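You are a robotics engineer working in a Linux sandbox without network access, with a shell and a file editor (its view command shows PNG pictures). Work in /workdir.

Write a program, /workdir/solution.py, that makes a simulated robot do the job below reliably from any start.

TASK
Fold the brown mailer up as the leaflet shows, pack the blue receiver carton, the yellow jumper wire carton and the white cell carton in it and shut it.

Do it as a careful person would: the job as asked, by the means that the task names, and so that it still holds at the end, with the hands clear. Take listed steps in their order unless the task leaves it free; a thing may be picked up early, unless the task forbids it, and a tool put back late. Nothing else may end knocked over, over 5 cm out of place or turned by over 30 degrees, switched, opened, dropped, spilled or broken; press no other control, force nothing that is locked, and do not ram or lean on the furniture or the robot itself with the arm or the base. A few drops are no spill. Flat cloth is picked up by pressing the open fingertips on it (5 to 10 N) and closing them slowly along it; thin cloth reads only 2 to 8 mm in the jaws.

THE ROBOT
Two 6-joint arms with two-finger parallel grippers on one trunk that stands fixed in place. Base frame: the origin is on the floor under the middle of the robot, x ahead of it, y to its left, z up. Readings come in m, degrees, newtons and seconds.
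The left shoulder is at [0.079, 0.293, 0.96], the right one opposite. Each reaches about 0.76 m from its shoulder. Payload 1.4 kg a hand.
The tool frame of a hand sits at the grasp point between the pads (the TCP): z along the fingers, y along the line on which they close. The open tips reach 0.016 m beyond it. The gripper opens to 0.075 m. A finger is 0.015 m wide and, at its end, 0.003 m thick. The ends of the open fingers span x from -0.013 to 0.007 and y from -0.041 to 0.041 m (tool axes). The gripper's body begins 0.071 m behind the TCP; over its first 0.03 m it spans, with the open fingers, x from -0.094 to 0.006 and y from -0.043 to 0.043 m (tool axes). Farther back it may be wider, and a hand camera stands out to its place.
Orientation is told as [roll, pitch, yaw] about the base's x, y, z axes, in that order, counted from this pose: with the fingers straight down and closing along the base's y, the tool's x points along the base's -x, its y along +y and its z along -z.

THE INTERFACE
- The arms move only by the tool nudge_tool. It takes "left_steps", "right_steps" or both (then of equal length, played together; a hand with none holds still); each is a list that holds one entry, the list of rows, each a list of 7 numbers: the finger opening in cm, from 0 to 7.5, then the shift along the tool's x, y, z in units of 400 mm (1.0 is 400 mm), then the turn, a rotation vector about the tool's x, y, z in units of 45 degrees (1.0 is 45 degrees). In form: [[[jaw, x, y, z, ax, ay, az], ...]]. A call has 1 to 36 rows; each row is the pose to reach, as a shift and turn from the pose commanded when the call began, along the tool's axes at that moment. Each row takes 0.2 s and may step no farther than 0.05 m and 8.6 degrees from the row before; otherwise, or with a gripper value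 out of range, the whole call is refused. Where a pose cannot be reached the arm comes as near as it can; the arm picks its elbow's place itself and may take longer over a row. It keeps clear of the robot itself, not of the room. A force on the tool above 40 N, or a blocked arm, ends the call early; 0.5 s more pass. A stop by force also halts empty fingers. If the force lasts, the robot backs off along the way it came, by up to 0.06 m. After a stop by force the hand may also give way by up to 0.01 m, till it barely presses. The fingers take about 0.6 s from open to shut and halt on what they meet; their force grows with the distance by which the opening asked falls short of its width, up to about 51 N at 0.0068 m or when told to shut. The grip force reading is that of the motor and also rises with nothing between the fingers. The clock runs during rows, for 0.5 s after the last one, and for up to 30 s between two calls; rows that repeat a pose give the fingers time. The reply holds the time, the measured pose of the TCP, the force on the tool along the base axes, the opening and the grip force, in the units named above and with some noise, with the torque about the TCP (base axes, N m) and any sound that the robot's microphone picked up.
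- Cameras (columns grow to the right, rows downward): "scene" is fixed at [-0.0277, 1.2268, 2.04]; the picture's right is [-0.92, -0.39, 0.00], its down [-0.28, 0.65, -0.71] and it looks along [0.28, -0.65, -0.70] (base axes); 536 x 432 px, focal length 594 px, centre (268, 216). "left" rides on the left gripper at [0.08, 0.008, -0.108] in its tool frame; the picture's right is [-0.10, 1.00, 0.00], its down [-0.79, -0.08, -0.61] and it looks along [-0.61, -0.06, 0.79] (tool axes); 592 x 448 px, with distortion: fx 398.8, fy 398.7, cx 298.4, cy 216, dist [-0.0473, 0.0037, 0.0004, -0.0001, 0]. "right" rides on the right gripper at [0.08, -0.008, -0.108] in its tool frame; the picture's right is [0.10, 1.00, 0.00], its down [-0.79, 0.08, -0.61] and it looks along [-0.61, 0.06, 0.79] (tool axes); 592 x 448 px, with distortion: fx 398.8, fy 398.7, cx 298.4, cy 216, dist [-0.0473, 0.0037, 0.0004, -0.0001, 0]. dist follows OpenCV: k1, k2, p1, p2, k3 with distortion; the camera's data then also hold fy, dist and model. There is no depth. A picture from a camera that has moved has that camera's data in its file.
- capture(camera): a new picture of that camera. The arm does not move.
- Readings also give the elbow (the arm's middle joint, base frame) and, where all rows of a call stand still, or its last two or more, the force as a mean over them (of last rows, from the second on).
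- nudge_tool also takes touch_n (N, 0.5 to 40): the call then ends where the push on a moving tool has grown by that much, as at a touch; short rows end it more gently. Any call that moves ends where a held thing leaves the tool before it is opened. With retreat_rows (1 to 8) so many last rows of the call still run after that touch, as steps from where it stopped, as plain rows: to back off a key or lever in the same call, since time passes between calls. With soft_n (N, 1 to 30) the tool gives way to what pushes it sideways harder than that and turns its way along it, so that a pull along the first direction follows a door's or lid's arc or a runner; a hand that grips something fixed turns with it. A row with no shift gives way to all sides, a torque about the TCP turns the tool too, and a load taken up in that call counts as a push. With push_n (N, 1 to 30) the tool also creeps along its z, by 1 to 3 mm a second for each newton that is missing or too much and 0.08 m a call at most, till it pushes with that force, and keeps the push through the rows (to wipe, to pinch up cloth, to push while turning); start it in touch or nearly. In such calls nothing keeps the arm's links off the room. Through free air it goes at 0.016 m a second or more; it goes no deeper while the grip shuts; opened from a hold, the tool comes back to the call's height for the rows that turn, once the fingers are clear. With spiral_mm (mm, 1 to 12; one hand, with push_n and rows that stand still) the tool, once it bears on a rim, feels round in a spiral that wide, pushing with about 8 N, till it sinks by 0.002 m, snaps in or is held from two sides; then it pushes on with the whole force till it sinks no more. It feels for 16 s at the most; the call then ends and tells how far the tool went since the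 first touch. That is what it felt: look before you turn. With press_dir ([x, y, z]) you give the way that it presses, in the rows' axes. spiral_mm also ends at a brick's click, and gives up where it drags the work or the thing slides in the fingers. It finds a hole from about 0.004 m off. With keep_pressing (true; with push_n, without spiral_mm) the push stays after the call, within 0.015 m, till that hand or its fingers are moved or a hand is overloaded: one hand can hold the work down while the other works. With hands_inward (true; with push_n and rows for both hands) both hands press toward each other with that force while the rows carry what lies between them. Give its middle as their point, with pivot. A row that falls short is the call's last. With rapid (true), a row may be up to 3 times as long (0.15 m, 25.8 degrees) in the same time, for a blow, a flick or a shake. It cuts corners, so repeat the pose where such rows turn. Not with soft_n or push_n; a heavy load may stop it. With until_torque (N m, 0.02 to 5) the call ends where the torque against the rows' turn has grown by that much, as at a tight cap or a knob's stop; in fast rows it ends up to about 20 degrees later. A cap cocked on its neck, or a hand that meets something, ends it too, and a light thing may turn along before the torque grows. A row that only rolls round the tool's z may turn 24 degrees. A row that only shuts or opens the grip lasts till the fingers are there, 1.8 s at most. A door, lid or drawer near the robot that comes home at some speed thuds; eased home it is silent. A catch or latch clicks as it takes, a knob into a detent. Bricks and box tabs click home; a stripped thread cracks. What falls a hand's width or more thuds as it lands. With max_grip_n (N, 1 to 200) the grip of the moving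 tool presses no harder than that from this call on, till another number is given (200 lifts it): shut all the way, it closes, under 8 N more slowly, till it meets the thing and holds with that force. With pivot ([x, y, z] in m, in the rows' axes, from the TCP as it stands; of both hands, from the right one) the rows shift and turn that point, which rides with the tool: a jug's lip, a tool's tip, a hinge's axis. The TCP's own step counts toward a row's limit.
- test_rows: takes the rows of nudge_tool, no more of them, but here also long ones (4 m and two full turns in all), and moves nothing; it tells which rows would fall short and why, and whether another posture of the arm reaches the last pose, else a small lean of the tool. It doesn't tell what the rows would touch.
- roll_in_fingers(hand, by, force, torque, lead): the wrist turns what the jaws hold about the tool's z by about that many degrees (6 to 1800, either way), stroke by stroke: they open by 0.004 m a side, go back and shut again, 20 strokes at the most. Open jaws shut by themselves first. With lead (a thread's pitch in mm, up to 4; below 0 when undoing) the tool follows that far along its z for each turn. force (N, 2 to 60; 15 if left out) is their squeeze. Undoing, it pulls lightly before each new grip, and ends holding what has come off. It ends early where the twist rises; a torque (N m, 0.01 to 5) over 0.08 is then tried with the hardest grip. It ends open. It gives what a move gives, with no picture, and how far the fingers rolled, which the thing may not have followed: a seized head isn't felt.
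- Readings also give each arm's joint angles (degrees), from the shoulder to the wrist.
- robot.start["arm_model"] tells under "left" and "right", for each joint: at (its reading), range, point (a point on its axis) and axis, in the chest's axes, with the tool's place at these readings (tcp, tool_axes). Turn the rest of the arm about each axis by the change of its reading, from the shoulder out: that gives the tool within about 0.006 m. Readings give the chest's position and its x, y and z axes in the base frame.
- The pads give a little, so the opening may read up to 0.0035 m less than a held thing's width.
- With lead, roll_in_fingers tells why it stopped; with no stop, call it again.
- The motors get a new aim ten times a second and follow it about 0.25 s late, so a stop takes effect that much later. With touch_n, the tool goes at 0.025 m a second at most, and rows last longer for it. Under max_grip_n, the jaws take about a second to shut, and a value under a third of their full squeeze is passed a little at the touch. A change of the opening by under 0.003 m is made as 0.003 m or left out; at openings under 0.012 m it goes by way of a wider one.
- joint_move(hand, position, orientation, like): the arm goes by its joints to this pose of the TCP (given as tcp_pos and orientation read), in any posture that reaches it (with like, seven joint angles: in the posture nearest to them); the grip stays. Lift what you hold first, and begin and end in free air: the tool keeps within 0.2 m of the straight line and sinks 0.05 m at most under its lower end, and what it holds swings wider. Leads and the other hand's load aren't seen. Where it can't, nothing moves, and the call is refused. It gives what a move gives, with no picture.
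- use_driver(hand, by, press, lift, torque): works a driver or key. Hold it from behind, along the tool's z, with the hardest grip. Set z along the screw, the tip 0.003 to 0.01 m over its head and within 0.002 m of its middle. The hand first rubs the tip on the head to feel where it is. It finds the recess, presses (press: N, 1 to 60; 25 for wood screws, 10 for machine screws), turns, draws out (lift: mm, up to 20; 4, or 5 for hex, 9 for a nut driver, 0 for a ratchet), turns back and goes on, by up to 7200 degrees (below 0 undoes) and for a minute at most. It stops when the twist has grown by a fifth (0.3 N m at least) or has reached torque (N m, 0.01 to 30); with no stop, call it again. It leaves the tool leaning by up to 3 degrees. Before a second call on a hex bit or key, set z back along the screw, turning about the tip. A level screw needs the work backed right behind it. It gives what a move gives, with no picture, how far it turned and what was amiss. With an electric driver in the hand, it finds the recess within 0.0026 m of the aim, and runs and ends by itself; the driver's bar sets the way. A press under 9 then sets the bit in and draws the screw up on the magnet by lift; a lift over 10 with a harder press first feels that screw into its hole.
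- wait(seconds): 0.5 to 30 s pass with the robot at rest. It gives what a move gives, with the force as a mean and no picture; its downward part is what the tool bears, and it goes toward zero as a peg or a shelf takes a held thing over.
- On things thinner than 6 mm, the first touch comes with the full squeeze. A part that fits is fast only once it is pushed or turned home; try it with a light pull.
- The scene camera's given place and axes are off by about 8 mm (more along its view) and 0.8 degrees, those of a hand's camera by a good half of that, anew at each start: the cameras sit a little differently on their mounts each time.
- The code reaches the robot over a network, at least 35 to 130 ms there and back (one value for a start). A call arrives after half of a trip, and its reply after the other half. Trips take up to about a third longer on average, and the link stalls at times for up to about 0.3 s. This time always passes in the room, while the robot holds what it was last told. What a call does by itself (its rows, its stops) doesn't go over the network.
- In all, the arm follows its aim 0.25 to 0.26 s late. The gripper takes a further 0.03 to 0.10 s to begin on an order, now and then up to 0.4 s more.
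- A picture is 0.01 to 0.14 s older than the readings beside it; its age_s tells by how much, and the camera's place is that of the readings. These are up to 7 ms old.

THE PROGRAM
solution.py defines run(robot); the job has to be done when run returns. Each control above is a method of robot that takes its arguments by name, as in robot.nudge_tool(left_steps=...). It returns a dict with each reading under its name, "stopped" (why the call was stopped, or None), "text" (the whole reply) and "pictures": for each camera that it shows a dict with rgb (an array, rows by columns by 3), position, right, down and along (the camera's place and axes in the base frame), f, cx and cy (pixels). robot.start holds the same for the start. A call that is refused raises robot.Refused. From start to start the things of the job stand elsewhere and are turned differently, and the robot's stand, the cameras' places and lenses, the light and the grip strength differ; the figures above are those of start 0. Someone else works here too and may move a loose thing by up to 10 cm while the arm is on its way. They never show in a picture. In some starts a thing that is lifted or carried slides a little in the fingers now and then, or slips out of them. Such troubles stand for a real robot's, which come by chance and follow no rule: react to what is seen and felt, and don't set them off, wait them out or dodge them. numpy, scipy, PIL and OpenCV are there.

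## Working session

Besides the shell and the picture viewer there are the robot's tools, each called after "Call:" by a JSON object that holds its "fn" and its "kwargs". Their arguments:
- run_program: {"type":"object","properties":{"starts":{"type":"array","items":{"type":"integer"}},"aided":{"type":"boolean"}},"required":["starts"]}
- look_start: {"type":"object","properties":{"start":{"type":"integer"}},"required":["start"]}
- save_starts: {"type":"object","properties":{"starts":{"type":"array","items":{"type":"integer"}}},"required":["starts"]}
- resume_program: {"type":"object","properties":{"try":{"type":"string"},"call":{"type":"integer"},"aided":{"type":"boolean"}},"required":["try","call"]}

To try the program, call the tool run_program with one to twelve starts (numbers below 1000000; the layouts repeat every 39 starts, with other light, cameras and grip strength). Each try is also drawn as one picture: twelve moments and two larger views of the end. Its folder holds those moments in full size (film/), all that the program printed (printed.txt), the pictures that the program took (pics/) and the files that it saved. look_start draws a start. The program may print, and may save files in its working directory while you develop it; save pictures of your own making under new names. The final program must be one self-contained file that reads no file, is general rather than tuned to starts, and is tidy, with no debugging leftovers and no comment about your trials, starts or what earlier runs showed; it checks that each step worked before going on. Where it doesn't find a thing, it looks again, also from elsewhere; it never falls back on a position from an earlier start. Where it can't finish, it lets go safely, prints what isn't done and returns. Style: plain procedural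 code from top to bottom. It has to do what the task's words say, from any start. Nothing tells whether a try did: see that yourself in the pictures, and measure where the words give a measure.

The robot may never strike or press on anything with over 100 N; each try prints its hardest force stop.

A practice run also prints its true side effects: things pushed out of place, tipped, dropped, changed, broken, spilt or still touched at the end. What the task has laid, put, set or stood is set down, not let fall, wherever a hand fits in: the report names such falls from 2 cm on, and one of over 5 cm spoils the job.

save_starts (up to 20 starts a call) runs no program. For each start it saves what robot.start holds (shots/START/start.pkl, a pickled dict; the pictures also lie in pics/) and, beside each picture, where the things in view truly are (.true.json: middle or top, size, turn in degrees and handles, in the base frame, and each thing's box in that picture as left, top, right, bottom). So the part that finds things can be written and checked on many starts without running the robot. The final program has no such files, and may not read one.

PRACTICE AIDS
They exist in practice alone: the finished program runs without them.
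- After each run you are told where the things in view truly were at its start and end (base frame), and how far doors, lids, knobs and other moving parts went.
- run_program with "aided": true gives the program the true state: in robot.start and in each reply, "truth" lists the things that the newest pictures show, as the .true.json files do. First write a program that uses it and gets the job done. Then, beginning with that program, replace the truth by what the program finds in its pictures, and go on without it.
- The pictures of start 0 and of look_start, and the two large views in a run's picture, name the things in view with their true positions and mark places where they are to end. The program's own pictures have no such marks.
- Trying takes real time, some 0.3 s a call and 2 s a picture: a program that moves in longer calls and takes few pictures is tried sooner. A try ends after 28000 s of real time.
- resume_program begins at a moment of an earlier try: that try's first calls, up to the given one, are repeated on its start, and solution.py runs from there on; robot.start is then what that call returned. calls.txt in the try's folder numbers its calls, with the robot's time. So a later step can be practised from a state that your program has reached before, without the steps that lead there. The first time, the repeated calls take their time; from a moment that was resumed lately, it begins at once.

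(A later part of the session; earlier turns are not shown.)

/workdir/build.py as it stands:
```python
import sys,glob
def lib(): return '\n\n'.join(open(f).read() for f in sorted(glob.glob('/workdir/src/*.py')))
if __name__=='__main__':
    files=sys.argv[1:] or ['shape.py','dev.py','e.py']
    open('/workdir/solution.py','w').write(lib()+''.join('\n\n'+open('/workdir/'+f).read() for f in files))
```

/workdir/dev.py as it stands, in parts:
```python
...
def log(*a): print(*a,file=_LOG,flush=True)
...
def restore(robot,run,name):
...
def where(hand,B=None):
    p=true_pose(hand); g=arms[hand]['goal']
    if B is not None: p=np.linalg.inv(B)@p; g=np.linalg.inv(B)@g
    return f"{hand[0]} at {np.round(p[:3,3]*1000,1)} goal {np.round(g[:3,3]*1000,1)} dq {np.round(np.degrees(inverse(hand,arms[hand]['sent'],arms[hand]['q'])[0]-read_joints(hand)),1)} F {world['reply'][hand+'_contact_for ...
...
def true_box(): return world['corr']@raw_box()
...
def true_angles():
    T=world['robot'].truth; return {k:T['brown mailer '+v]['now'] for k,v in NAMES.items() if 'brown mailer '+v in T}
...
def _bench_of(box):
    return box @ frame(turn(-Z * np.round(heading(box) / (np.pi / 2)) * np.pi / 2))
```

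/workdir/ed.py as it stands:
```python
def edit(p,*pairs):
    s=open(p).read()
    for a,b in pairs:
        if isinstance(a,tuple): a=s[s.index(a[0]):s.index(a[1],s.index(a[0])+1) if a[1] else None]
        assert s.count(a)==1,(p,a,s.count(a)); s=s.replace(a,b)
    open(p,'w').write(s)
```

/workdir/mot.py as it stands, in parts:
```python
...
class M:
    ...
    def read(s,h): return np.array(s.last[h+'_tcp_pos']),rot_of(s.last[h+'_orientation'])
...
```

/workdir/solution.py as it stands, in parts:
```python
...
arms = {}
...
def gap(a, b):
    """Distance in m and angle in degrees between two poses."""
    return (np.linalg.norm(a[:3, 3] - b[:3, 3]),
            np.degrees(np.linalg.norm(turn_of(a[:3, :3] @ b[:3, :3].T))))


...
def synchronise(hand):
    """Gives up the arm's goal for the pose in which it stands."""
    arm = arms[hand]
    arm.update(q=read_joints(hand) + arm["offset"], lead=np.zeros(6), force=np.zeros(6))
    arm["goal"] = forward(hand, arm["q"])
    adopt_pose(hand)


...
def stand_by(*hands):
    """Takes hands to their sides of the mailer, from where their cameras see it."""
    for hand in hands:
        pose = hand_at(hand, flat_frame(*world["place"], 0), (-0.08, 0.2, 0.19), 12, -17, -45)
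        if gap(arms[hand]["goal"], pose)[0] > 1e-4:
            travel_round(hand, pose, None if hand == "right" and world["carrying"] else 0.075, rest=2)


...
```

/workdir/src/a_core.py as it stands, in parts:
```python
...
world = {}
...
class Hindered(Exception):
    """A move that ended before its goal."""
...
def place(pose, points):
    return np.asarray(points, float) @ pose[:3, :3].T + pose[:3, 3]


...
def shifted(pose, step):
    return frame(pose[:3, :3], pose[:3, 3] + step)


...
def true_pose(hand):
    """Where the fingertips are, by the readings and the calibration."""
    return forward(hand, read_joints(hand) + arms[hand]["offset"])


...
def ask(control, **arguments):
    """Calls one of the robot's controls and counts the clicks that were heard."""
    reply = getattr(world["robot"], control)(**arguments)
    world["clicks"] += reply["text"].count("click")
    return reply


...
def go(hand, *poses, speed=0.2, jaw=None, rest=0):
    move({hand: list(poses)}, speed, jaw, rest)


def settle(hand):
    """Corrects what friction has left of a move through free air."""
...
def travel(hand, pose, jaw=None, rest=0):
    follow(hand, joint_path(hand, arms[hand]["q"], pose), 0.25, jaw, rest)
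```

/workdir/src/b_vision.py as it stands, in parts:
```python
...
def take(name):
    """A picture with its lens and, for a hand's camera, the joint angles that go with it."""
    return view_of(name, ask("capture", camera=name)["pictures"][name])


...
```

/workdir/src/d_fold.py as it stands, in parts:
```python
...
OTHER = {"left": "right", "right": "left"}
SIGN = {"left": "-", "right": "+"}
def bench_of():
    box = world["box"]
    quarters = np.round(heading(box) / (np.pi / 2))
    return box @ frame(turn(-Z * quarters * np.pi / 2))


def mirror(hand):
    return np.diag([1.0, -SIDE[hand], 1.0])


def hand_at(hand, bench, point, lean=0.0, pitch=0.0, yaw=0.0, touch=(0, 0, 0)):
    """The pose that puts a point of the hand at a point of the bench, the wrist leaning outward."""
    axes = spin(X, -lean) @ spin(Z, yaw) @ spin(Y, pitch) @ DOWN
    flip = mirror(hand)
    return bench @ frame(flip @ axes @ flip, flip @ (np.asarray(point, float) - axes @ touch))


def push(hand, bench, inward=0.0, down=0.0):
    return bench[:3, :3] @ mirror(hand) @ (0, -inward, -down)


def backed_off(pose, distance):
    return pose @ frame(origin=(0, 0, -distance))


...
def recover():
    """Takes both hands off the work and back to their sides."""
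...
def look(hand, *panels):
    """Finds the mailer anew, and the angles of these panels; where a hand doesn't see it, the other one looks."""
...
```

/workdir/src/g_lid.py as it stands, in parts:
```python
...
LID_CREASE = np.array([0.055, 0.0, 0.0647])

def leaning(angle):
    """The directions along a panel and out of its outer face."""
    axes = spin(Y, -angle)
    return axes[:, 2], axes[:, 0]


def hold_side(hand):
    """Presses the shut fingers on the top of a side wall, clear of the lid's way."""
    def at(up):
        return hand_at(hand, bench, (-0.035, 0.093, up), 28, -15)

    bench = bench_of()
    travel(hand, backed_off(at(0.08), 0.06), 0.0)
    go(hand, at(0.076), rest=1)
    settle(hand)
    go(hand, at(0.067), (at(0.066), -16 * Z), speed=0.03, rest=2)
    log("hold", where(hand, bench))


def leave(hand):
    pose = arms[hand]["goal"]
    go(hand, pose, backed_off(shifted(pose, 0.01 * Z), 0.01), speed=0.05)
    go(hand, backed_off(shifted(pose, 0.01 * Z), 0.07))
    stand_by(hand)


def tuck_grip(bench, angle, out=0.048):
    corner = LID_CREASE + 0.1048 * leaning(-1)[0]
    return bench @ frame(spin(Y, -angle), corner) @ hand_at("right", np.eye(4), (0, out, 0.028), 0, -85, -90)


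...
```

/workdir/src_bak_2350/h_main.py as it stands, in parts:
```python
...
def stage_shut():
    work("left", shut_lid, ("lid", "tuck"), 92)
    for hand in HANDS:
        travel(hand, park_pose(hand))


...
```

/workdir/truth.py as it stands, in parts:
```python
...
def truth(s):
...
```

```bash
cd /workdir && python3 - <<'EOF'
from ed import edit
edit('src/g_lid.py',(('def hold_side(hand):','def leave(hand):'),'''def hold_side(hand):
    """Presses the shut fingers on the top of a side wall, clear of the lid's way; where they slide, it aims anew."""
    def at(up):
        return hand_at(hand, bench, (-0.035, aim, up), 28, -15)

    aim = 0.0915
    for _ in range(5):
        bench = bench_of()
        travel(hand, backed_off(at(0.08), 0.06), 0.0)
        go(hand, at(0.076), rest=1)
        settle(hand)
        go(hand, at(0.067), (at(0.066), push(hand, bench, 1.5, 16)), speed=0.03, rest=2)
        log("hold", aim, where(hand, bench))
        _, out, up = mirror(hand) @ place(np.linalg.inv(bench), true_pose(hand)[:3, 3])
        if up > 0.057 and 0.089 < out < 0.0965:
            return
        aim += np.clip(0.0925 - out, -0.0025, 0.0025)
        recover()
        look(hand)
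    raise Hindered("the fingers slide off the side wall")


'''))
EOF
cat > e.py <<'EOF'
RUN='141';ERR=(0,0,0)
def trace(hand,force,lag):
        take('scene'); take('left'); A=true_angles(); B=np.linalg.inv(_bench_of(true_box())); p=B@true_pose(hand); j=world['reply']['left_grip_width']
        tips=sorted(place(p,[(0.005,j/2,0),(0.005,-j/2,0)]).tolist())
        cor=LID_CREASE+0.1048*leaning(A['lid'])[0]; loc=lambda t,a: np.round(leaning(a)@(np.array(t)-cor)*1000)
        log('   lid %.0f tuck %.0f fw %.0f'%(A['lid'],A['tuck'],A['front']),'near',np.round(np.array(tips[0])[[0,2]]*1000),loc(tips[0],A['lid']+A['tuck']),'far',np.round(np.array(tips[1])[[0,2]]*1000),loc(tips[1],A['lid']),'f %.1f lag %.1f'%(force,lag*1000), 'tilt',world['robot'].truth['brown mailer']['tilt'])
_tuck_in=tuck_in
def tuck_in(hand,bench,*a):
    global ERR
    e,ERR=ERR,(0,0,0)
    _tuck_in(hand,shifted(bench,np.array(e)/1000),*a)
@guarded
def run(robot):
    restore(robot,RUN,'tuck'); stage_shut()
EOF
python3 build.py; python3 - <<'EOF'
import re
s=open('/workdir/src/g_lid.py').read()
import numpy as np
print(s[s.index('def leaning'):s.index('def hold_side')])
EOF
```

```text
def leaning(angle):
    """The directions along a panel and out of its outer face."""
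    axes = spin(Y, -angle)
    return axes[:, 2], axes[:, 0]
```

Call:
{"fn": "resume_program", "kwargs": {"try": "141_start448", "call": 760, "aided": true}}

```text
start 448: the program ran to its end; ended at 1863 s after 81 calls; force stops 0; side effects: none; picture: runs/142_start448/film.png
truly, at the start (base frame, m): brown mailer middle [0.426, 0.142, 0.741], turned -40.0 degrees; blue receiver carton middle [0.402, -0.057, 0.748], turned 145.0 degrees; brown mailer inside top [0.428, 0.145, 0.743], turned -40.0 degrees; yellow jumper wire carton middle [0.742, -0.156, 0.748], turned -54.0 degrees; white cell carton middle [0.551, -0.126, 0.749], turned 36.0 degrees; brown mailer left outer wall middle [0.332, 0.221, 0.741], turned to -0.0 degrees (shut 90.0, open 0.0); brown mailer left wall top middle [0.305, 0.243, 0.741], turned to -0.0 degrees (shut 90.0, open 0.0); brown mailer left front ear middle [0.286, 0.149, 0.741], turned to -0.0 degrees (shut 90.0, open 0.0); brown mailer left back ear middle [0.394, 0.278, 0.741], turned to 0.0 degrees (shut 90.0, open 0.0); brown mailer left inner wall middle [0.279, 0.265, 0.741], turned to -0.0 degrees (shut 90.0, open 0.0); brown mailer front wall middle [0.371, 0.077, 0.741], turned to 0.0 degrees (shut 90.0, open 0.0); brown mailer back wall middle [0.48, 0.208, 0.741], turned to -0.0 degrees (shut 90.0, open 0.0); brown mailer left lid wing middle [0.456, 0.338, 0.741], turned to 0.0 degrees (shut 90.0, open 0.0); brown mailer lid middle [0.534, 0.272, 0.741], turned to -0.0 degrees (shut 90.0, open 0.0); brown mailer right front ear middle [0.457, 0.006, 0.741], turned to -0.0 degrees (shut 90.0, open 0.0); brown mailer right outer wall middle [0.519, 0.064, 0.741], turned to -0.0 degrees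 (shut 90.0, open 0.0)
truly, at the end (base frame, m): brown mailer middle [0.437, 0.151, 0.741], turned -89.0 degrees; brown mailer left wall top middle [0.435, 0.239, 0.805], turned to 88.1 degrees (shut 90.0, open 0.0); brown mailer right wall top middle [0.439, 0.064, 0.805], turned to 80.9 degrees (shut 90.0, open 0.0); brown mailer left outer wall middle [0.435, 0.242, 0.773], turned to 89.6 degrees (shut 90.0, open 0.0); brown mailer left lid wing middle [0.437, 0.23, 0.779], turned to 91.9 degrees (shut 90.0, open 0.0); brown mailer left inner wall middle [0.435, 0.235, 0.774], turned to 91.3 degrees (shut 90.0, open 0.0); brown mailer right outer wall middle [0.439, 0.06, 0.773], turned to 89.6 degrees (shut 90.0, open 0.0); brown mailer right lid wing middle [0.44, 0.072, 0.779], turned to 90.7 degrees (shut 90.0, open 0.0); brown mailer right inner wall middle [0.439, 0.068, 0.775], turned to 98.3 degrees (shut 90.0, open 0.0); brown mailer lid middle [0.438, 0.151, 0.802], turned to 91.4 degrees (shut 90.0, open 0.0); brown mailer front wall middle [0.383, 0.15, 0.773], turned to 89.4 degrees (shut 90.0, open 0.0); brown mailer tuck flap middle [0.386, 0.15, 0.772], turned to 88.1 degrees (shut 90.0, open 0.0); brown mailer back wall middle [0.491, 0.153, 0.773], turned to 91.0 degrees (shut 90.0, open 0.0)
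truly, parts that move: brown mailer left outer wall turns from 90 (shut) to 0 (open) degrees: -0 at the start, -0.1 to 90.4 on the way, 89.6 at the end; brown mailer left wall top turns from 90 (shut) to 0 (open) degrees: -0 at the start, -0.1 to 99.4 on the way, 88.1 at the end; brown mailer left front ear turns from 90 (shut) to 0 (open) degrees: -0 at the start, -5.5 to 150.9 on the way, 89.5 at the end; brown mailer left back ear turns from 90 (shut) to 0 (open) degrees: 0 at the start, -29 to 151 on the way, 89.5 at the end; brown mailer left inner wall turns from 90 (shut) to 0 (open) degrees: -0 at the start, -0.1 to 110.8 on the way, 91.3 at the end; brown mailer front wall turns from 90 (shut) to 0 (open) degrees: 0 at the start, 0 to 137.6 on the way, 89.4 at the end; brown mailer back wall turns from 90 (shut) to 0 (open) degrees: -0 at the start, -0 to 147.3 on the way, 91 at the end; brown mailer left lid wing turns from 90 (shut) to 0 (open) degrees: 0 at the start, -1.3 to 154.3 on the way, 91.9 at the end
```

```bash
cd /workdir; cut -c1-200 runs/142*/log.txt | head -90
```

```text
restored 760 0.2
hold 0.0915 r at [-39.  -92.2  61.7] goal [-35.  -91.5  66. ] dq [ 0.4  6.3  3.8  5.9  4.8 -1.2] F [0.0, -1.2, 20.8]
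  fit 0.97
look l   err [ 1.5 -1.8] -0.4 moved [ 1. -2.]
   lid 6 tuck 58 fw 90 near [ 12. 191.] [39.  6.] far [ 59. 197.] [27. 18.] f 0.0 lag 5.5 tilt 0
   lid 10 tuck 68 fw 90 near [ -1. 180.] [40.  3.] far [ 49. 186.] [16. 15.] f 0.2 lag 5.4 tilt 0
   lid 14 tuck 77 fw 90 near [-11. 167.] [41.  2.] far [ 42. 175.] [ 6. 14.] f 0.4 lag 2.2 tilt 0
   lid 17 tuck 89 fw 90 near [-16. 155.] [41.  2.] far [ 33. 163.] [-4.  9.] f 0.5 lag 2.8 tilt 0
   lid 22 tuck 100 fw 90 near [-19. 143.] [41.  2.] far [ 27. 151.] [-14.   6.] f 0.4 lag 6.4 tilt 0
   lid 28 tuck 109 fw 90 near [-24. 129.] [41.  2.] far [ 19. 138.] [-24.   3.] f 0.2 lag 5.8 tilt 0
   lid 30 tuck 115 fw 90 near [-25. 120.] [45.  2.] far [ 18. 131.] [-29.   1.] f 0.2 lag 8.3 tilt 0
   lid 38 tuck 118 fw 90 near [-29. 109.] [44.  2.] far [ 12. 123.] [-32.   1.] f 0.6 lag 6.7 tilt 0
   lid 45 tuck 118 fw 90 near [-33.  99.] [43.  2.] far [  6. 116.] [-34.   2.] f 0.9 lag 6.1 tilt 0
   lid 50 tuck 119 fw 90 near [-36.  90.] [43.  3.] far [  2. 111.] [-34.   2.] f 1.3 lag 5.4 tilt 0
   lid 55 tuck 119 fw 90 near [-38.  83.] [42.  3.] far [ -1. 105.] [-35.   2.] f 1.6 lag 4.4 tilt 0
   lid 64 tuck 119 fw 90 near [-40.  71.] [40.  3.] far [-3. 95.] [-40.   2.] f 1.9 lag 3.1 tilt 0
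    l at [-23.6  -2.2  85.1] goal [-25.1  -4.5  86.4] dq [ 0.   1.8  0.8  0.1  1.3 -0.1] F [-2.5, 0.9, 6.5]
l63 fw=90 llwg=92 low=90 lwt=88 ld=64 rfe=90 riw=98 rlwg=91 row=90 rwt=81 tf=119 | [0.437, 0.15, 0.741] -89.0 t0
   lid 74 tuck 102 fw 90 near [-55.  62.] [32.  7.] far [-14.  86.] [-33.   2.] f 4.5 lag -11.2 tilt 0
   lid 77 tuck 100 fw 90 near [-56.  61.] [28.  7.] far [-14.  83.] [-34.   2.] f 3.6 lag -9.5 tilt 0
   lid 78 tuck 100 fw 90 near [-65.  62.] [25. 16.] far [-14.  81.] [-34.   2.] f 2.8 lag -7.1 tilt 0
   lid 79 tuck 99 fw 90 near [-70.  66.] [20. 22.] far [-11.  80.] [-37.   2.] f 2.1 lag -4.1 tilt 0
   lid 79 tuck 99 fw 90 near [-70.  71.] [15. 21.] far [-10.  80.] [-38.   2.] f 1.6 lag 0.0 tilt 0
   lid 84 tuck 95 fw 90 near [-69.  72.] [ 4. 20.] far [-9. 73.] [-41.   2.] f 1.6 lag 0.8 tilt 0
    l at [-42.1  -3.5  65.2] goal [-45.   -4.5  68.3] dq [-0.2  4.   3.   1.5  1.1 -0.1] F [0.6, -0.5, 18.1]
pressed bw=91 fw=89 llwg=92 low=90 lwt=88 ld=91 riw=98 row=90 rwt=81 tf=88 | [0.437, 0.151, 0.741] -88.0 t0
  fit 0.95
look l  lid=95/91 tuck=93/88 err [ 1.9 -3.2] -1.0 moved [ 1. -0.]
```

```bash
cd /workdir && cat > e.py <<'EOF'
RUN='141'
def probe(hand,aim,inward):
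    def at(up): return hand_at(hand, bench, (-0.035, aim, up), 28, -15)
    take('scene'); b0=true_box(); bench=bench_of(); e=(np.linalg.inv(_bench_of(b0))@bench)[:3,3]
    travel(hand, backed_off(at(0.08), 0.06), 0.0)
    go(hand, at(0.076), rest=1); settle(hand)
    go(hand, at(0.067), (at(0.066), push(hand, bench, inward, 16)), speed=0.03, rest=2)
    p=mirror(hand) @ place(np.linalg.inv(bench), true_pose(hand)[:3, 3])
    take('scene'); take(OTHER[hand]); A=true_angles(); b1=true_box(); s=SIGN[hand]
    world['reply']=ask('wait',seconds=20); p2=mirror(hand) @ place(np.linalg.inv(bench), true_pose(hand)[:3, 3])
    if p2[2]>0.055: leave(hand)
    else: recover()
    look(hand); b2=true_box()
    log('PROBE',hand[0],aim,inward,'est err',np.round(mirror(hand)@e*1000,1)[:2],'tip',np.round(p*1000,1),np.round((p2-p)*1000,1),'top %.0f'%A['top'+s],'moved',np.round((b1-b0)[:2,3]*1000),np.round((b2-b1)[:2,3]*1000))
@guarded
def run(robot):
    restore(robot,RUN,'tuck')
    for hand in ('right','left'):
        look(hand)
        for aim,inward in ((0.093,1.5),(0.091,1.5),(0.089,1.5),(0.087,1.5),(0.085,1.5),(0.083,1.5),(0.089,0),(0.087,0),(0.091,3),(0.093,3),(0.095,3),(0.095,1.5),(0.097,1.5)):
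            probe(hand,aim,inward)
EOF
python3 build.py
```

```text
(no output)
```

Call:
{"fn": "resume_program", "kwargs": {"try": "141_start448", "call": 760, "aided": true}}

```text
start 448: the program ran to its end; ended at 2804 s after 405 calls; force stops 0; side effects: none; picture: runs/143_start448/film.png
truly, at the start (base frame, m): brown mailer middle [0.426, 0.142, 0.741], turned -40.0 degrees; blue receiver carton middle [0.402, -0.057, 0.748], turned 145.0 degrees; brown mailer inside top [0.428, 0.145, 0.743], turned -40.0 degrees; yellow jumper wire carton middle [0.742, -0.156, 0.748], turned -54.0 degrees; white cell carton middle [0.551, -0.126, 0.749], turned 36.0 degrees; brown mailer left outer wall middle [0.332, 0.221, 0.741], turned to -0.0 degrees (shut 90.0, open 0.0); brown mailer left wall top middle [0.305, 0.243, 0.741], turned to -0.0 degrees (shut 90.0, open 0.0); brown mailer left front ear middle [0.286, 0.149, 0.741], turned to -0.0 degrees (shut 90.0, open 0.0); brown mailer left back ear middle [0.394, 0.278, 0.741], turned to 0.0 degrees (shut 90.0, open 0.0); brown mailer left inner wall middle [0.279, 0.265, 0.741], turned to -0.0 degrees (shut 90.0, open 0.0); brown mailer front wall middle [0.371, 0.077, 0.741], turned to 0.0 degrees (shut 90.0, open 0.0); brown mailer back wall middle [0.48, 0.208, 0.741], turned to -0.0 degrees (shut 90.0, open 0.0); brown mailer left lid wing middle [0.456, 0.338, 0.741], turned to 0.0 degrees (shut 90.0, open 0.0); brown mailer lid middle [0.534, 0.272, 0.741], turned to -0.0 degrees (shut 90.0, open 0.0); brown mailer right front ear middle [0.457, 0.006, 0.741], turned to -0.0 degrees (shut 90.0, open 0.0); brown mailer right outer wall middle [0.519, 0.064, 0.741],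 turned to -0.0 degrees (shut 90.0, open 0.0)
truly, at the end (base frame, m): brown mailer middle [0.434, 0.151, 0.741], turned -89.0 degrees; blue receiver carton middle [0.436, 0.197, 0.751], turned 95.0 degrees; brown mailer inside top [0.438, 0.151, 0.743], turned -89.0 degrees; yellow jumper wire carton middle [0.435, 0.1, 0.751], turned -87.0 degrees; white cell carton middle [0.439, 0.145, 0.752], turned -87.0 degrees; brown mailer left lid wing middle [0.463, 0.231, 0.857], turned to 91.3 degrees (shut 90.0, open 0.0); brown mailer right lid wing middle [0.466, 0.072, 0.857], turned to 90.2 degrees (shut 90.0, open 0.0); brown mailer right wall top middle [0.436, 0.063, 0.805], turned to 89.9 degrees (shut 90.0, open 0.0); brown mailer left wall top middle [0.432, 0.239, 0.804], turned to 92.8 degrees (shut 90.0, open 0.0); brown mailer right outer wall middle [0.436, 0.06, 0.773], turned to 89.6 degrees (shut 90.0, open 0.0); brown mailer left outer wall middle [0.432, 0.242, 0.773], turned to 89.6 degrees (shut 90.0, open 0.0); brown mailer right inner wall middle [0.436, 0.067, 0.774], turned to 89.5 degrees (shut 90.0, open 0.0); brown mailer left inner wall middle [0.432, 0.235, 0.773], turned to 86.5 degrees (shut 90.0, open 0.0); brown mailer tuck flap middle [0.467, 0.152, 0.928], turned to 45.9 degrees (shut 90.0, open 0.0); brown mailer right back ear middle [0.466, 0.064, 0.772], turned to 89.5 degrees (shut 90.0, open 0.0); brown mailer left back ear middle [0.462, 0.239, 0.772], turned to 89.5 degrees (shut 90.0, open 0.0)
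truly, parts that move: brown mailer left outer wall turns from 90 (shut) to 0 (open) degrees: -0 at the start, -0 to 90.4 on the way, 89.6 at the end; brown mailer left wall top turns from 90 (shut) to 0 (open) degrees: -0 at the start, -0 to 94.1 on the way, 92.8 at the end; brown mailer left front ear turns from 90 (shut) to 0 (open) degrees: -0 at the start, -0 to -0 on the way, -0 at the end; brown mailer left back ear turns from 90 (shut) to 0 (open) degrees: 0 at the start, 0 to 90.1 on the way, 89.5 at the end; brown mailer left inner wall turns from 90 (shut) to 0 (open) degrees: -0 at the start, -0 to 91.4 on the way, 86.5 at the end; brown mailer front wall turns from 90 (shut) to 0 (open) degrees: 0 at the start, 0 to 90 on the way, 90 at the end; brown mailer back wall turns from 90 (shut) to 0 (open) degrees: -0 at the start, -0 to 90 on the way, 90 at the end; brown mailer left lid wing turns from 90 (shut) to 0 (open) degrees: 0 at the start, 0 to 91.9 on the way, 91.3 at the end
```

```bash
cd /workdir; grep -v "^look\|fit" runs/143*/log.txt | cut -c1-200 | head -60
```

```text
restored 760 0.2
PROBE r 0.093 1.5 est err [ 0.5 -0.3] tip [-39.6  94.6  60. ] [-0.3 -0.4 -0.1] top 81 moved [0. 0.] [0. 1.]
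PROBE r 0.091 1.5 est err [1.5 1.1] tip [-39.2  93.9  59.6] [10.3 -5.9 -0.6] top 81 moved [0. 0.] [-2.  6.]
PROBE r 0.089 1.5 est err [1.4 1.3] tip [-36.9  89.7  62.4] [ 0.2 -0.5  0. ] top 81 moved [-0. -0.] [0. 1.]
PROBE r 0.087 1.5 est err [0.9 0.6] tip [-38.3  87.5  62.8] [ 0.1 -0.6 -0.1] top 81 moved [ 0. -0.] [1. 1.]
PROBE r 0.085 1.5 est err [0.6 0.5] tip [-37.5  86.   62.7] [-0.  -0.4 -0.5] top 86 moved [0. 0.] [-0.  0.]
PROBE r 0.083 1.5 est err [0.8 0.5] tip [-38.5  82.2  55.9] [ 0.1 -0.7 -1.9] top 91 moved [-0. -1.] [-3. -4.]
PROBE r 0.089 0 est err [0.7 0.6] tip [-39.5  91.3  61.1] [ 0.3 -0.6  0.4] top 90 moved [ 0. -0.] [-0.  1.]
PROBE r 0.087 0 est err [1.2 0.8] tip [-39.1  89.8  61.7] [ 0.1 -0.2 -0. ] top 90 moved [ 0. -0.] [0. 0.]
PROBE r 0.091 3 est err [0.9 0.4] tip [-39.8  91.5  61.7] [-0.4 -0.8 -0.1] top 90 moved [-0. -0.] [0. 1.]
PROBE r 0.093 3 est err [1.3 0.5] tip [-38.5  94.1  60. ] [-0.1 -0.9 -0.1] top 90 moved [-0.  0.] [1. 2.]
PROBE r 0.095 3 est err [1.2 0.8] tip [-74.7 132.8   4.8] [-3.4  1.8 -3.1] top 90 moved [0. 0.] [-0. -0.]
PROBE r 0.095 1.5 est err [0.7 0.7] tip [-76.1 143.8   0.4] [-0.2  0.  -0.3] top 90 moved [0. 0.] [-0. -0.]
PROBE r 0.097 1.5 est err [1.  0.8] tip [-77.8 141.8   3. ] [-3.6  1.4 -2.7] top 90 moved [0. 0.] [-0. -0.]
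PROBE l 0.093 1.5 est err [ 2.1 -1.4] tip [-38.6  91.7  65.1] [-0.2 -0.6 -0. ] top 88 moved [0. 0.] [ 0. -1.]
PROBE l 0.091 1.5 est err [ 1.4 -1.4] tip [-38.4  91.   65.6] [ 0.  -0.5 -0.1] top 88 moved [-0. -0.] [ 0. -0.]
PROBE l 0.089 1.5 est err [ 1.3 -1.4] tip [-37.7  88.7  65.7] [-0.2 -0.8  0.2] top 88 moved [-0. -0.] [ 0. -1.]
PROBE l 0.087 1.5 est err [ 1.3 -1.5] tip [-38.9  86.8  65.1] [ 0.1 -0.7  0.3] top 94 moved [ 0. -0.] [-0. -0.]
PROBE l 0.085 1.5 est err [ 1.6 -1.6] tip [-42.1  81.8  59.3] [-1.2 -0.2 -1.2] top 93 moved [ 0. -0.] [-0.  1.]
PROBE l 0.083 1.5 est err [ 1.2 -1.6] tip [-44.1  78.6  57.1] [-1.8 -0.9 -2.1] top 93 moved [0. 0.] [-1.  1.]
PROBE l 0.089 0 est err [ 1.4 -1.5] tip [-38.8  89.   65.5] [ 0.1 -0.2 -0. ] top 93 moved [-0.  0.] [ 0. -0.]
PROBE l 0.087 0 est err [ 2.1 -1. ] tip [-40.   87.5  65.3] [ 0.  -0.3 -0. ] top 94 moved [-0.  0.] [ 0. -0.]
PROBE l 0.091 3 est err [ 1.7 -1.4] tip [-38.9  89.8  65.6] [ 0.  -0.8  0.1] top 93 moved [ 0. -0.] [ 0. -1.]
PROBE l 0.093 3 est err [ 1.7 -1.3] tip [-39.4  92.4  64.6] [ 0.1 -0.7 -0.2] top 93 moved [-0. -0.] [ 1. -1.]
PROBE l 0.095 3 est err [ 1.5 -1.2] tip [-38.9  93.3  64.3] [ 0.1 -0.6 -0.1] top 93 moved [ 0. -0.] [ 0. -1.]
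PROBE l 0.095 1.5 est err [ 1.3 -1.4] tip [-38.6  94.5  63.5] [ 0.  -0.9 -0.1] top 93 moved [ 0. -0.] [-0. -1.]
PROBE l 0.097 1.5 est err [ 1.4 -1.1] tip [-40.9  96.3  62.9] [ 0.  -0.9 -0.1] top 93 moved [0. 0.] [-0. -1.]
```

```bash
cd /workdir && python3 - <<'EOF'
from ed import edit
edit('src/g_lid.py',(('def hold_side(hand):','def tuck_grip('),'''def hold_side(hand):
    """Presses the shut fingers on the top of a side wall, clear of the lid's way; where they slide off it, it aims anew."""
    def at(up):
        return hand_at(hand, bench, (-0.035, aim, up), 28, -15)

    aim = 0.0903
    for lowest in np.linspace(0.06, 0.056, 5):
        bench = bench_of()
        travel(hand, backed_off(at(0.08), 0.06), 0.0)
        go(hand, at(0.076), rest=1)
        settle(hand)
        go(hand, at(0.067), (at(0.066), push(hand, bench, 1.5, 16)), speed=0.03, rest=2)
        log("hold", aim, where(hand, bench))
        _, out, height = mirror(hand) @ place(np.linalg.inv(bench), true_pose(hand)[:3, 3])
        if height > lowest:
            return
        log("AGAIN hold_side")
        aim += 0.002 * np.sign(aim - out)
        recover()
        look(hand)
    raise Hindered("the fingers slide off the side wall")


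def leave(hand):
    """Takes the fingers off the side wall, or from where they have slid to."""
    log("leave", where(hand, bench_of()))
    if gap(true_pose(hand), arms[hand]["goal"])[0] > 0.02:
        synchronise(hand)
    pose = arms[hand]["goal"]
    go(hand, pose, backed_off(shifted(pose, 0.01 * Z), 0.01), speed=0.05)
    go(hand, backed_off(shifted(pose, 0.01 * Z), 0.07))
    stand_by(hand)


'''))
EOF
echo 'def run(robot): stages(robot)' > e.py && python3 build.py && python3 -m py_compile solution.py && cat final.py
```

```text
import re,build
s=build.lib()
s=re.sub(r'^ *(log|mark|fine|checkpoint|trace|cartons|found_box)\(.*\n','',s,flags=re.M)
open('/workdir/solution.py','w').write(s)
```

Call:
{"fn": "run_program", "kwargs": {"starts": [448,404,455,453,429,458,462,463,464,465,466,467], "aided": true}}

```text
start 448: the program ran to its end; ended at 2272 s after 1003 calls; force stops 0; side effects: none; picture: runs/144_start448/film.png
truly, at the start (base frame, m): brown mailer middle [0.426, 0.142, 0.741], turned -40.0 degrees; blue receiver carton middle [0.402, -0.057, 0.748], turned 145.0 degrees; brown mailer inside top [0.428, 0.145, 0.743], turned -40.0 degrees; yellow jumper wire carton middle [0.742, -0.156, 0.748], turned -54.0 degrees; white cell carton middle [0.551, -0.126, 0.749], turned 36.0 degrees; brown mailer left outer wall middle [0.332, 0.221, 0.741], turned to -0.0 degrees (shut 90.0, open 0.0); brown mailer left wall top middle [0.305, 0.243, 0.741], turned to -0.0 degrees (shut 90.0, open 0.0); brown mailer left front ear middle [0.286, 0.149, 0.741], turned to -0.0 degrees (shut 90.0, open 0.0); brown mailer left back ear middle [0.394, 0.278, 0.741], turned to 0.0 degrees (shut 90.0, open 0.0); brown mailer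 left inner wall middle [0.279, 0.265, 0.741], turned to -0.0 degrees (shut 90.0, open 0.0); brown mailer front wall middle [0.371, 0.077, 0.741], turned to 0.0 degrees (shut 90.0, open 0.0); brown mailer back wall middle [0.48, 0.208, 0.741], turned to -0.0 degrees (shut 90.0, open 0.0); brown mailer left lid wing middle [0.456, 0.338, 0.741], turned to 0.0 degrees (shut 90.0, open 0.0); brown mailer lid middle [0.534, 0.272, 0.741], turned to -0.0 degrees (shut 90.0, open 0.0); brown mailer right front ear middle [0.457, 0.006, 0.741], turned to -0.0 degrees (shut 90.0, open 0.0); brown mailer right outer wall middle [0.519, 0.064, 0.741], turned to -0.0 degrees (shut 90.0, open 0.0)
truly, at the end (base frame, m): brown mailer middle [0.443, 0.157, 0.741], turned -91.0 degrees; blue receiver carton middle [0.439, 0.204, 0.751], turned 95.0 degrees; brown mailer inside top [0.447, 0.157, 0.743], turned -91.0 degrees; yellow jumper wire carton middle [0.439, 0.108, 0.751], turned -91.0 degrees; white cell carton middle [0.445, 0.152, 0.752], turned -89.0 degrees; brown mailer left lid wing middle [0.477, 0.235, 0.858], turned to 93.0 degrees (shut 90.0, open 0.0); brown mailer left wall top middle [0.444, 0.245, 0.804], turned to 91.3 degrees (shut 90.0, open 0.0); brown mailer right lid wing middle [0.475, 0.078, 0.858], turned to 90.3 degrees (shut 90.0, open 0.0); brown mailer right wall top middle [0.442, 0.07, 0.805], turned to 86.2 degrees (shut 90.0, open 0.0); brown mailer left outer wall middle [0.444, 0.249, 0.773], turned to 89.6 degrees (shut 90.0, open 0.0); brown mailer left inner wall middle [0.444, 0.241, 0.773], turned to 88.1 degrees (shut 90.0, open 0.0); brown mailer right outer wall middle [0.442, 0.066, 0.773], turned to 89.6 degrees (shut 90.0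, open 0.0); brown mailer right inner wall middle [0.442, 0.074, 0.774], turned to 93.1 degrees (shut 90.0, open 0.0); brown mailer tuck flap middle [0.476, 0.157, 0.922], turned to 64.8 degrees (shut 90.0, open 0.0); brown mailer left back ear middle [0.474, 0.245, 0.772], turned to 89.5 degrees (shut 90.0, open 0.0); brown mailer right back ear middle [0.472, 0.07, 0.772], turned to 89.5 degrees (shut 90.0, open 0.0)
truly, parts that move: brown mailer left outer wall turns from 90 (shut) to 0 (open) degrees: -0 at the start, -0.1 to 90.4 on the way, 89.6 at the end; brown mailer left wall top turns from 90 (shut) to 0 (open) degrees: -0 at the start, -0.1 to 98.9 on the way, 91.3 at the end; brown mailer left front ear turns from 90 (shut) to 0 (open) degrees: -0 at the start, -5.7 to 149.4 on the way, 89.5 at the end; brown mailer left back ear turns from 90 (shut) to 0 (open) degrees: 0 at the start, -31.9 to 150.7 on the way, 89.5 at the end; brown mailer left inner wall turns from 90 (shut) to 0 (open) degrees: -0 at the start, -0.1 to 110.4 on the way, 88.1 at the end; brown mailer front wall turns from 90 (shut) to 0 (open) degrees: 0 at the start, 0 to 137.7 on the way, 89.9 at the end; brown mailer back wall turns from 90 (shut) to 0 (open) degrees: -0 at the start, -0 to 147.9 on the way, 89.5 at the end; brown mailer left lid wing turns from 90 (shut) to 0 (open) degrees: 0 at the start, -1.6 to 156.5 on the way, 93 at the end

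start 404: the program ran to its end; ended at 2015 s after 915 calls; force stops 0; side effects: none; picture: runs/144_start404/film.png
truly, at the start (base frame, m): brown mailer middle [0.461, 0.131, 0.741], turned -64.0 degrees; blue receiver carton middle [0.37, -0.072, 0.748], turned -121.0 degrees; brown mailer inside top [0.465, 0.133, 0.743], turned -64.0 degrees; yellow jumper wire carton middle [0.376, -0.158, 0.748], turned 55.0 degrees; white cell carton middle [0.508, -0.149, 0.749], turned 51.0 degrees; brown mailer left front ear middle [0.337, 0.194, 0.741], turned to -0.0 degrees (shut 90.0, open 0.0); brown mailer left outer wall middle [0.407, 0.241, 0.741], turned to -0.0 degrees (shut 90.0, open 0.0); brown mailer front wall middle [0.385, 0.094, 0.741], turned to 0.0 degrees (shut 90.0, open 0.0); brown mailer left wall top middle [0.392, 0.272, 0.741], turned to 0.0 degrees (shut 90.0, open 0.0); brown mailer left inner wall middle [0.376, 0.303, 0.741], turned to 0.0 degrees (shut 90.0, open 0.0); brown mailer left back ear middle [0.487, 0.268, 0.741], turned to 0.0 degrees (shut 90.0, open 0.0); brown mailer right front ear middle [0.435, -0.006, 0.741], turned to -0.0 degrees (shut 90.0, open 0.0); brown mailer back wall middle [0.538, 0.169, 0.741], turned to -0.0 degrees (shut 90.0, open 0.0); brown mailer right outer wall middle [0.515, 0.021, 0.741], turned to -0.0 degrees (shut 90.0, open 0.0); brown mailer right wall top middle [0.531, -0.01, 0.741], turned to 0.0 degrees (shut 90.0, open 0.0); brown mailer right inner wall middle [0.546, -0.041, 0.741], turned to 0.0 degrees (shut 90.0, open 0.0)
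truly, at the end (base frame, m): brown mailer middle [0.44, 0.147, 0.741], turned -89.0 degrees; brown mailer left wall top middle [0.439, 0.235, 0.805], turned to 87.3 degrees (shut 90.0, open 0.0); brown mailer left outer wall middle [0.439, 0.238, 0.773], turned to 89.6 degrees (shut 90.0, open 0.0); brown mailer left lid wing middle [0.44, 0.227, 0.779], turned to 89.1 degrees (shut 90.0, open 0.0); brown mailer front wall middle [0.385, 0.147, 0.773], turned to 89.4 degrees (shut 90.0, open 0.0); brown mailer tuck flap middle [0.388, 0.147, 0.772], turned to 88.1 degrees (shut 90.0, open 0.0); brown mailer lid middle [0.44, 0.147, 0.802], turned to 91.4 degrees (shut 90.0, open 0.0); steel parts dish middle [0.18, -0.62, 0.781], turned 180.0 degrees; brown mailer back wall middle [0.493, 0.148, 0.773], turned to 91.0 degrees (shut 90.0, open 0.0); brown mailer right wall top middle [0.441, 0.06, 0.804], turned to 93.1 degrees (shut 90.0, open 0.0); brown mailer right lid wing middle [0.442, 0.07, 0.779], turned to 95.3 degrees (shut 90.0, open 0.0); top left desk drawer middle [0.051, -0.406, 0.618], slid to 0.0 (shut 0.0, open 0.33); brown mailer right inner wall middle [0.441, 0.063, 0.773], turned to 86.2 degrees (shut 90.0, open 0.0); brown mailer right outer wall middle [0.441, 0.056, 0.773], turned to 89.6 degrees (shut 90.0, open 0.0); parts scale middle [-0.03, -0.65, 0.769], turned 180.0 degrees
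truly, parts that move: brown mailer left front ear turns from 90 (shut) to 0 (open) degrees: -0 at the start, -10.7 to 149.4 on the way, 89.5 at the end; brown mailer left outer wall turns from 90 (shut) to 0 (open) degrees: -0 at the start, -0.2 to 90.4 on the way, 89.6 at the end; brown mailer front wall turns from 90 (shut) to 0 (open) degrees: 0 at the start, 0 to 140.1 on the way, 89.4 at the end; brown mailer left wall top turns from 90 (shut) to 0 (open) degrees: 0 at the start, -0.1 to 98.6 on the way, 87.3 at the end; brown mailer left inner wall turns from 90 (shut) to 0 (open) degrees: 0 at the start, -0.1 to 110.5 on the way, 92 at the end; brown mailer left back ear turns from 90 (shut) to 0 (open) degrees: 0 at the start, -27.9 to 149.8 on the way, 89.5 at the end; brown mailer right front ear turns from 90 (shut) to 0 (open) degrees: -0 at the start, -10.7 to 149.9 on the way, 89.5 at the end; brown mailer back wall turns from 90 (shut) to 0 (open) degrees: -0 at the start, -0 to 146.7 on the way, 91 at the end

start 455: the program ran to its end; ended at 1879 s after 876 calls; force stops 0; side effects: none; picture: runs/144_start455/film.png
truly, at the start (base frame, m): brown mailer middle [0.362, 0.183, 0.741], turned -62.0 degrees; blue receiver carton middle [0.549, -0.139, 0.748], turned -88.0 degrees; brown mailer inside top [0.365, 0.185, 0.743], turned -62.0 degrees; yellow jumper wire carton middle [0.331, -0.039, 0.748], turned 100.0 degrees; white cell carton middle [0.395, -0.124, 0.749], turned 104.0 degrees; brown mailer front wall middle [0.287, 0.143, 0.741], turned to 0.0 degrees (shut 90.0, open 0.0); brown mailer back wall middle [0.437, 0.224, 0.741], turned to -0.0 degrees (shut 90.0, open 0.0); brown mailer right outer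 wall middle [0.42, 0.076, 0.741], turned to -0.0 degrees (shut 90.0, open 0.0); brown mailer right front ear middle [0.341, 0.045, 0.741], turned to -0.0 degrees (shut 90.0, open 0.0); brown mailer left outer wall middle [0.304, 0.291, 0.741], turned to -0.0 degrees (shut 90.0, open 0.0); brown mailer left front ear middle [0.235, 0.241, 0.741], turned to -0.0 degrees (shut 90.0, open 0.0); brown mailer right back ear middle [0.489, 0.125, 0.741], turned to 0.0 degrees (shut 90.0, open 0.0); brown mailer right wall top middle [0.437, 0.045, 0.741], turned to 0.0 degrees (shut 90.0, open 0.0); brown mailer left back ear middle [0.383, 0.321, 0.741], turned to 0.0 degrees (shut 90.0, open 0.0); brown mailer right inner wall middle [0.453, 0.015, 0.741], turned to 0.0 degrees (shut 90.0, open 0.0); brown mailer left wall top middle [0.287, 0.322, 0.741], turned to 0.0 degrees (shut 90.0, open 0.0)
truly, at the end (base frame, m): brown mailer left wall top middle [0.44, 0.237, 0.804], turned to 90.8 degrees (shut 90.0, open 0.0); brown mailer left outer wall middle [0.44, 0.241, 0.773], turned to 89.6 degrees (shut 90.0, open 0.0); brown mailer left lid wing middle [0.442, 0.23, 0.779], turned to 89.3 degrees (shut 90.0, open 0.0); brown mailer front wall middle [0.388, 0.149, 0.773], turned to 89.4 degrees (shut 90.0, open 0.0); brown mailer tuck flap middle [0.391, 0.149, 0.772], turned to 88.1 degrees (shut 90.0, open 0.0); brown mailer lid middle [0.443, 0.15, 0.802], turned to 91.5 degrees (shut 90.0, open 0.0); brown mailer back wall middle [0.496, 0.151, 0.773], turned to 91.0 degrees (shut 90.0, open 0.0); brown mailer right wall top middle [0.444, 0.062, 0.805], turned to 80.6 degrees (shut 90.0, open 0.0); brown mailer right inner wall middle [0.444, 0.066, 0.775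], turned to 98.7 degrees (shut 90.0, open 0.0); brown mailer right outer wall middle [0.444, 0.059, 0.773], turned to 89.6 degrees (shut 90.0, open 0.0)
truly, parts that move: brown mailer front wall turns from 90 (shut) to 0 (open) degrees: 0 at the start, 0 to 138.9 on the way, 89.4 at the end; brown mailer back wall turns from 90 (shut) to 0 (open) degrees: -0 at the start, -0.1 to 148.6 on the way, 91 at the end; brown mailer right outer wall turns from 90 (shut) to 0 (open) degrees: -0 at the start, -0 to 90.4 on the way, 89.6 at the end; brown mailer right front ear turns from 90 (shut) to 0 (open) degrees: -0 at the start, -8.2 to 148.5 on the way, 89.5 at the end; brown mailer left outer wall turns from 90 (shut) to 0 (open) degrees: -0 at the start, -0 to 90.4 on the way, 89.6 at the end; brown mailer left front ear turns from 90 (shut) to 0 (open) degrees: -0 at the start, -8.2 to 149.9 on the way, 89.5 at the end; brown mailer right back ear turns from 90 (shut) to 0 (open) degrees: 0 at the start, -35 to 162.2 on the way, 89.5 at the end; brown mailer right wall top turns from 90 (shut) to 0 (open) degrees: 0 at the start, 0 to 98.7 on the way, 80.6 at the end

start 453: the program ran to its end; ended at 1752 s after 795 calls; force stops 0; side effects: none; picture: runs/144_start453/film.png
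truly, at the start (base frame, m): brown mailer middle [0.397, 0.077, 0.741], turned -102.0 degrees; blue receiver carton middle [0.347, -0.183, 0.748], turned -75.0 degrees; brown mailer inside top [0.401, 0.076, 0.743], turned -102.0 degrees; yellow jumper wire carton middle [0.495, -0.159, 0.748], turned -31.0 degrees; white cell carton middle [0.592, -0.132, 0.749], turned -133.0 degrees; brown mailer front wall middle [0.314, 0.095, 0.741], turned to -0.0 degrees (shut 90.0, open 0.0); brown mailer right inner wall middle [0.358, -0.11, 0.741], turned to 0.0 degrees (shut 90.0, open 0.0); brown mailer left front ear middle [0.338, 0.203, 0.741], turned to -0.0 degrees (shut 90.0, open 0.0); brown mailer right wall top middle [0.365, -0.077, 0.741], turned to 0.0 degrees (shut 90.0, open 0.0); brown mailer right outer wall middle [0.372, -0.043, 0.741], turned to -0.0 degrees (shut 90.0, open 0.0); brown mailer left outer wall middle [0.423, 0.197, 0.741], turned to -0.0 degrees (shut 90.0, open 0.0); brown mailer right front ear middle [0.292, -0.014, 0.741], turned to -0.0 degrees (shut 90.0, open 0.0); brown mailer right back ear middle [0.457, -0.049, 0.741], turned to 0.0 degrees (shut 90.0, open 0.0); brown mailer left wall top middle [0.43, 0.231, 0.741], turned to 0.0 degrees (shut 90.0, open 0.0); brown mailer back wall middle [0.481, 0.06, 0.741], turned to -0.0 degrees (shut 90.0, open 0.0); brown mailer left inner wall middle [0.437, 0.265, 0.741], turned to 0.0 degrees (shut 90.0, open 0.0)
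truly, at the end (base frame, m): brown mailer middle [0.438, 0.148, 0.741], turned -86.0 degrees; brown mailer left wall top middle [0.433, 0.236, 0.805], turned to 85.5 degrees (shut 90.0, open 0.0); brown mailer left outer wall middle [0.433, 0.239, 0.773], turned to 89.6 degrees (shut 90.0, open 0.0); brown mailer left inner wall middle [0.433, 0.232, 0.774], turned to 93.8 degrees (shut 90.0, open 0.0); brown mailer left lid wing middle [0.435, 0.227, 0.779], turned to 91.8 degrees (shut 90.0, open 0.0); brown mailer front wall middle [0.384, 0.145, 0.773], turned to 89.4 degrees (shut 90.0, open 0.0); brown mailer tuck flap middle [0.387, 0.145, 0.772], turned to 88.2 degrees (shut 90.0, open 0.0); brown mailer lid middle [0.439, 0.148, 0.802], turned to 91.4 degrees (shut 90.0, open 0.0); steel parts dish middle [0.18, -0.62, 0.781], turned 180.0 degrees; brown mailer back wall middle [0.491, 0.151, 0.773], turned to 91.0 degrees (shut 90.0, open 0.0); brown mailer right wall top middle [0.444, 0.061, 0.805], turned to 80.7 degrees (shut 90.0, open 0.0); top left desk drawer middle [0.051, -0.406, 0.618], slid to 0.0 (shut 0.0, open 0.33); brown mailer right inner wall middle [0.443, 0.064, 0.775], turned to 98.5 degrees (shut 90.0, open 0.0); brown mailer right outer wall middle [0.444, 0.057, 0.773], turned to 89.6 degrees (shut 90.0, open 0.0)
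truly, parts that move: brown mailer front wall turns from 90 (shut) to 0 (open) degrees: -0 at the start, -0 to 138.1 on the way, 89.4 at the end; brown mailer right inner wall turns from 90 (shut) to 0 (open) degrees: 0 at the start, 0 to 111.9 on the way, 98.5 at the end; brown mailer left front ear turns from 90 (shut) to 0 (open) degrees: -0 at the start, -6.5 to 144.9 on the way, 89.5 at the end; brown mailer right wall top turns from 90 (shut) to 0 (open) degrees: 0 at the start, -0.1 to 98.8 on the way, 80.7 at the end; brown mailer right outer wall turns from 90 (shut) to 0 (open) degrees: -0 at the start, -0 to 90.4 on the way, 89.6 at the end; brown mailer left outer wall turns from 90 (shut) to 0 (open) degrees: -0 at the start, -0.1 to 90.4 on the way, 89.6 at the end; brown mailer right front ear turns from 90 (shut) to 0 (open) degrees: -0 at the start, -6.5 to 149.7 on the way, 89.5 at the end; brown mailer right back ear turns from 90 (shut) to 0 (open) degrees: 0 at the start, -27.9 to 163.1 on the way, 89.6 at the end

start 429: the program ran to its end; ended at 1732 s after 774 calls; force stops 0; side effects: none; picture: runs/144_start429/film.png
truly, at the start (base frame, m): brown mailer middle [0.346, 0.169, 0.741], turned -72.0 degrees; blue receiver carton middle [0.528, -0.089, 0.748], turned 163.0 degrees; brown mailer inside top [0.35, 0.17, 0.743], turned -72.0 degrees; yellow jumper wire carton middle [0.264, -0.093, 0.748], turned -56.0 degrees; white cell carton middle [0.419, -0.162, 0.749], turned 62.0 degrees; brown mailer front wall middle [0.265, 0.143, 0.741], turned to 0.0 degrees (shut 90.0, open 0.0); brown mailer left front ear middle [0.232, 0.25, 0.741], turned to -0.0 degrees (shut 90.0, open 0.0); brown mailer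 left outer wall middle [0.309, 0.286, 0.741], turned to -0.0 degrees (shut 90.0, open 0.0); brown mailer left wall top middle [0.298, 0.319, 0.741], turned to 0.0 degrees (shut 90.0, open 0.0); brown mailer back wall middle [0.428, 0.195, 0.741], turned to -0.0 degrees (shut 90.0, open 0.0); brown mailer right front ear middle [0.3, 0.038, 0.741], turned to -0.0 degrees (shut 90.0, open 0.0); brown mailer left back ear middle [0.392, 0.301, 0.741], turned to 0.0 degrees (shut 90.0, open 0.0); brown mailer right outer wall middle [0.383, 0.052, 0.741], turned to -0.0 degrees (shut 90.0, open 0.0); brown mailer left inner wall middle [0.288, 0.352, 0.741], turned to 0.0 degrees (shut 90.0, open 0.0); brown mailer right wall top middle [0.394, 0.019, 0.741], turned to 0.0 degrees (shut 90.0, open 0.0); brown mailer right back ear middle [0.46, 0.089, 0.741], turned to 0.0 degrees (shut 90.0, open 0.0)
truly, at the end (base frame, m): brown mailer middle [0.437, 0.146, 0.741], turned -88.0 degrees; brown mailer left wall top middle [0.434, 0.234, 0.805], turned to 86.7 degrees (shut 90.0, open 0.0); brown mailer left outer wall middle [0.434, 0.237, 0.773], turned to 89.6 degrees (shut 90.0, open 0.0); brown mailer left lid wing middle [0.436, 0.226, 0.779], turned to 89.1 degrees (shut 90.0, open 0.0); brown mailer front wall middle [0.383, 0.145, 0.773], turned to 89.4 degrees (shut 90.0, open 0.0); brown mailer tuck flap middle [0.386, 0.145, 0.772], turned to 88.1 degrees (shut 90.0, open 0.0); brown mailer lid middle [0.438, 0.147, 0.802], turned to 91.4 degrees (shut 90.0, open 0.0); brown mailer back wall middle [0.491, 0.148, 0.773], turned to 91.0 degrees (shut 90.0, open 0.0); brown mailer right wall top middle [0.44, 0.059, 0.805], turned to 89.0 degrees (shut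 90.0, open 0.0); brown mailer right lid wing middle [0.441, 0.068, 0.779], turned to 91.2 degrees (shut 90.0, open 0.0); brown mailer right inner wall middle [0.44, 0.063, 0.774], turned to 90.4 degrees (shut 90.0, open 0.0); brown mailer right outer wall middle [0.441, 0.056, 0.773], turned to 89.6 degrees (shut 90.0, open 0.0); top left desk drawer middle [-0.049, -0.406, 0.618], slid to 0.0 (shut 0.0, open 0.33)
truly, parts that move: brown mailer front wall turns from 90 (shut) to 0 (open) degrees: 0 at the start, 0 to 138.5 on the way, 89.4 at the end; brown mailer left front ear turns from 90 (shut) to 0 (open) degrees: -0 at the start, -7.3 to 147.3 on the way, 89.5 at the end; brown mailer left outer wall turns from 90 (shut) to 0 (open) degrees: -0 at the start, -0 to 90.4 on the way, 89.6 at the end; brown mailer left wall top turns from 90 (shut) to 0 (open) degrees: 0 at the start, 0 to 98.8 on the way, 86.7 at the end; brown mailer back wall turns from 90 (shut) to 0 (open) degrees: -0 at the start, -0.1 to 146.7 on the way, 91 at the end; brown mailer right front ear turns from 90 (shut) to 0 (open) degrees: -0 at the start, -7.3 to 148.4 on the way, 89.5 at the end; brown mailer left back ear turns from 90 (shut) to 0 (open) degrees: 0 at the start, -27.9 to 151 on the way, 89.5 at the end; brown mailer right outer wall turns from 90 (shut) to 0 (open) degrees: -0 at the start, -0 to 90.4 on the way, 89.6 at the end

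start 458: the program ran to its end; ended at 1931 s after 874 calls; force stops 0; side effects: none; picture: runs/144_start458/film.png
truly, at the start (base frame, m): brown mailer middle [0.444, 0.202, 0.741], turned 136.0 degrees; blue receiver carton middle [0.327, -0.177, 0.748], turned -70.0 degrees; brown mailer inside top [0.442, 0.199, 0.743], turned 136.0 degrees; yellow jumper wire carton middle [0.407, -0.099, 0.748], turned 5.0 degrees; white cell carton middle [0.527, -0.062, 0.749], turned -151.0 degrees; brown mailer right lid wing middle [0.253, 0.15, 0.741], turned to 0.0 degrees (shut 90.0, open 0.0); brown mailer right back ear middle [0.306, 0.218, 0.741], turned to 0.0 degrees (shut 90.0, open 0.0); brown mailer lid middle [0.327, 0.079, 0.741], turned to -0.0 degrees (shut 90.0, open 0.0); brown mailer back wall middle [0.385, 0.14, 0.741], turned to -0.0 degrees (shut 90.0, open 0.0); brown mailer tuck flap middle [0.272, 0.021, 0.741], turned to -0.0 degrees (shut 90.0, open 0.0); brown mailer left lid wing middle [0.401, 0.008, 0.741], turned to 0.0 degrees (shut 90.0, open 0.0); brown mailer right outer wall middle [0.356, 0.287, 0.741], turned to -0.0 degrees (shut 90.0, open 0.0); brown mailer right wall top middle [0.33, 0.311, 0.741], turned to 0.0 degrees (shut 90.0, open 0.0); brown mailer right inner wall middle [0.306, 0.334, 0.741], turned to 0.0 degrees (shut 90.0, open 0.0); brown mailer left back ear middle [0.467, 0.064, 0.741], turned to 0.0 degrees (shut 90.0, open 0.0); brown mailer right front ear middle [0.422, 0.34, 0.741], turned to -0.0 degrees (shut 90.0, open 0.0)
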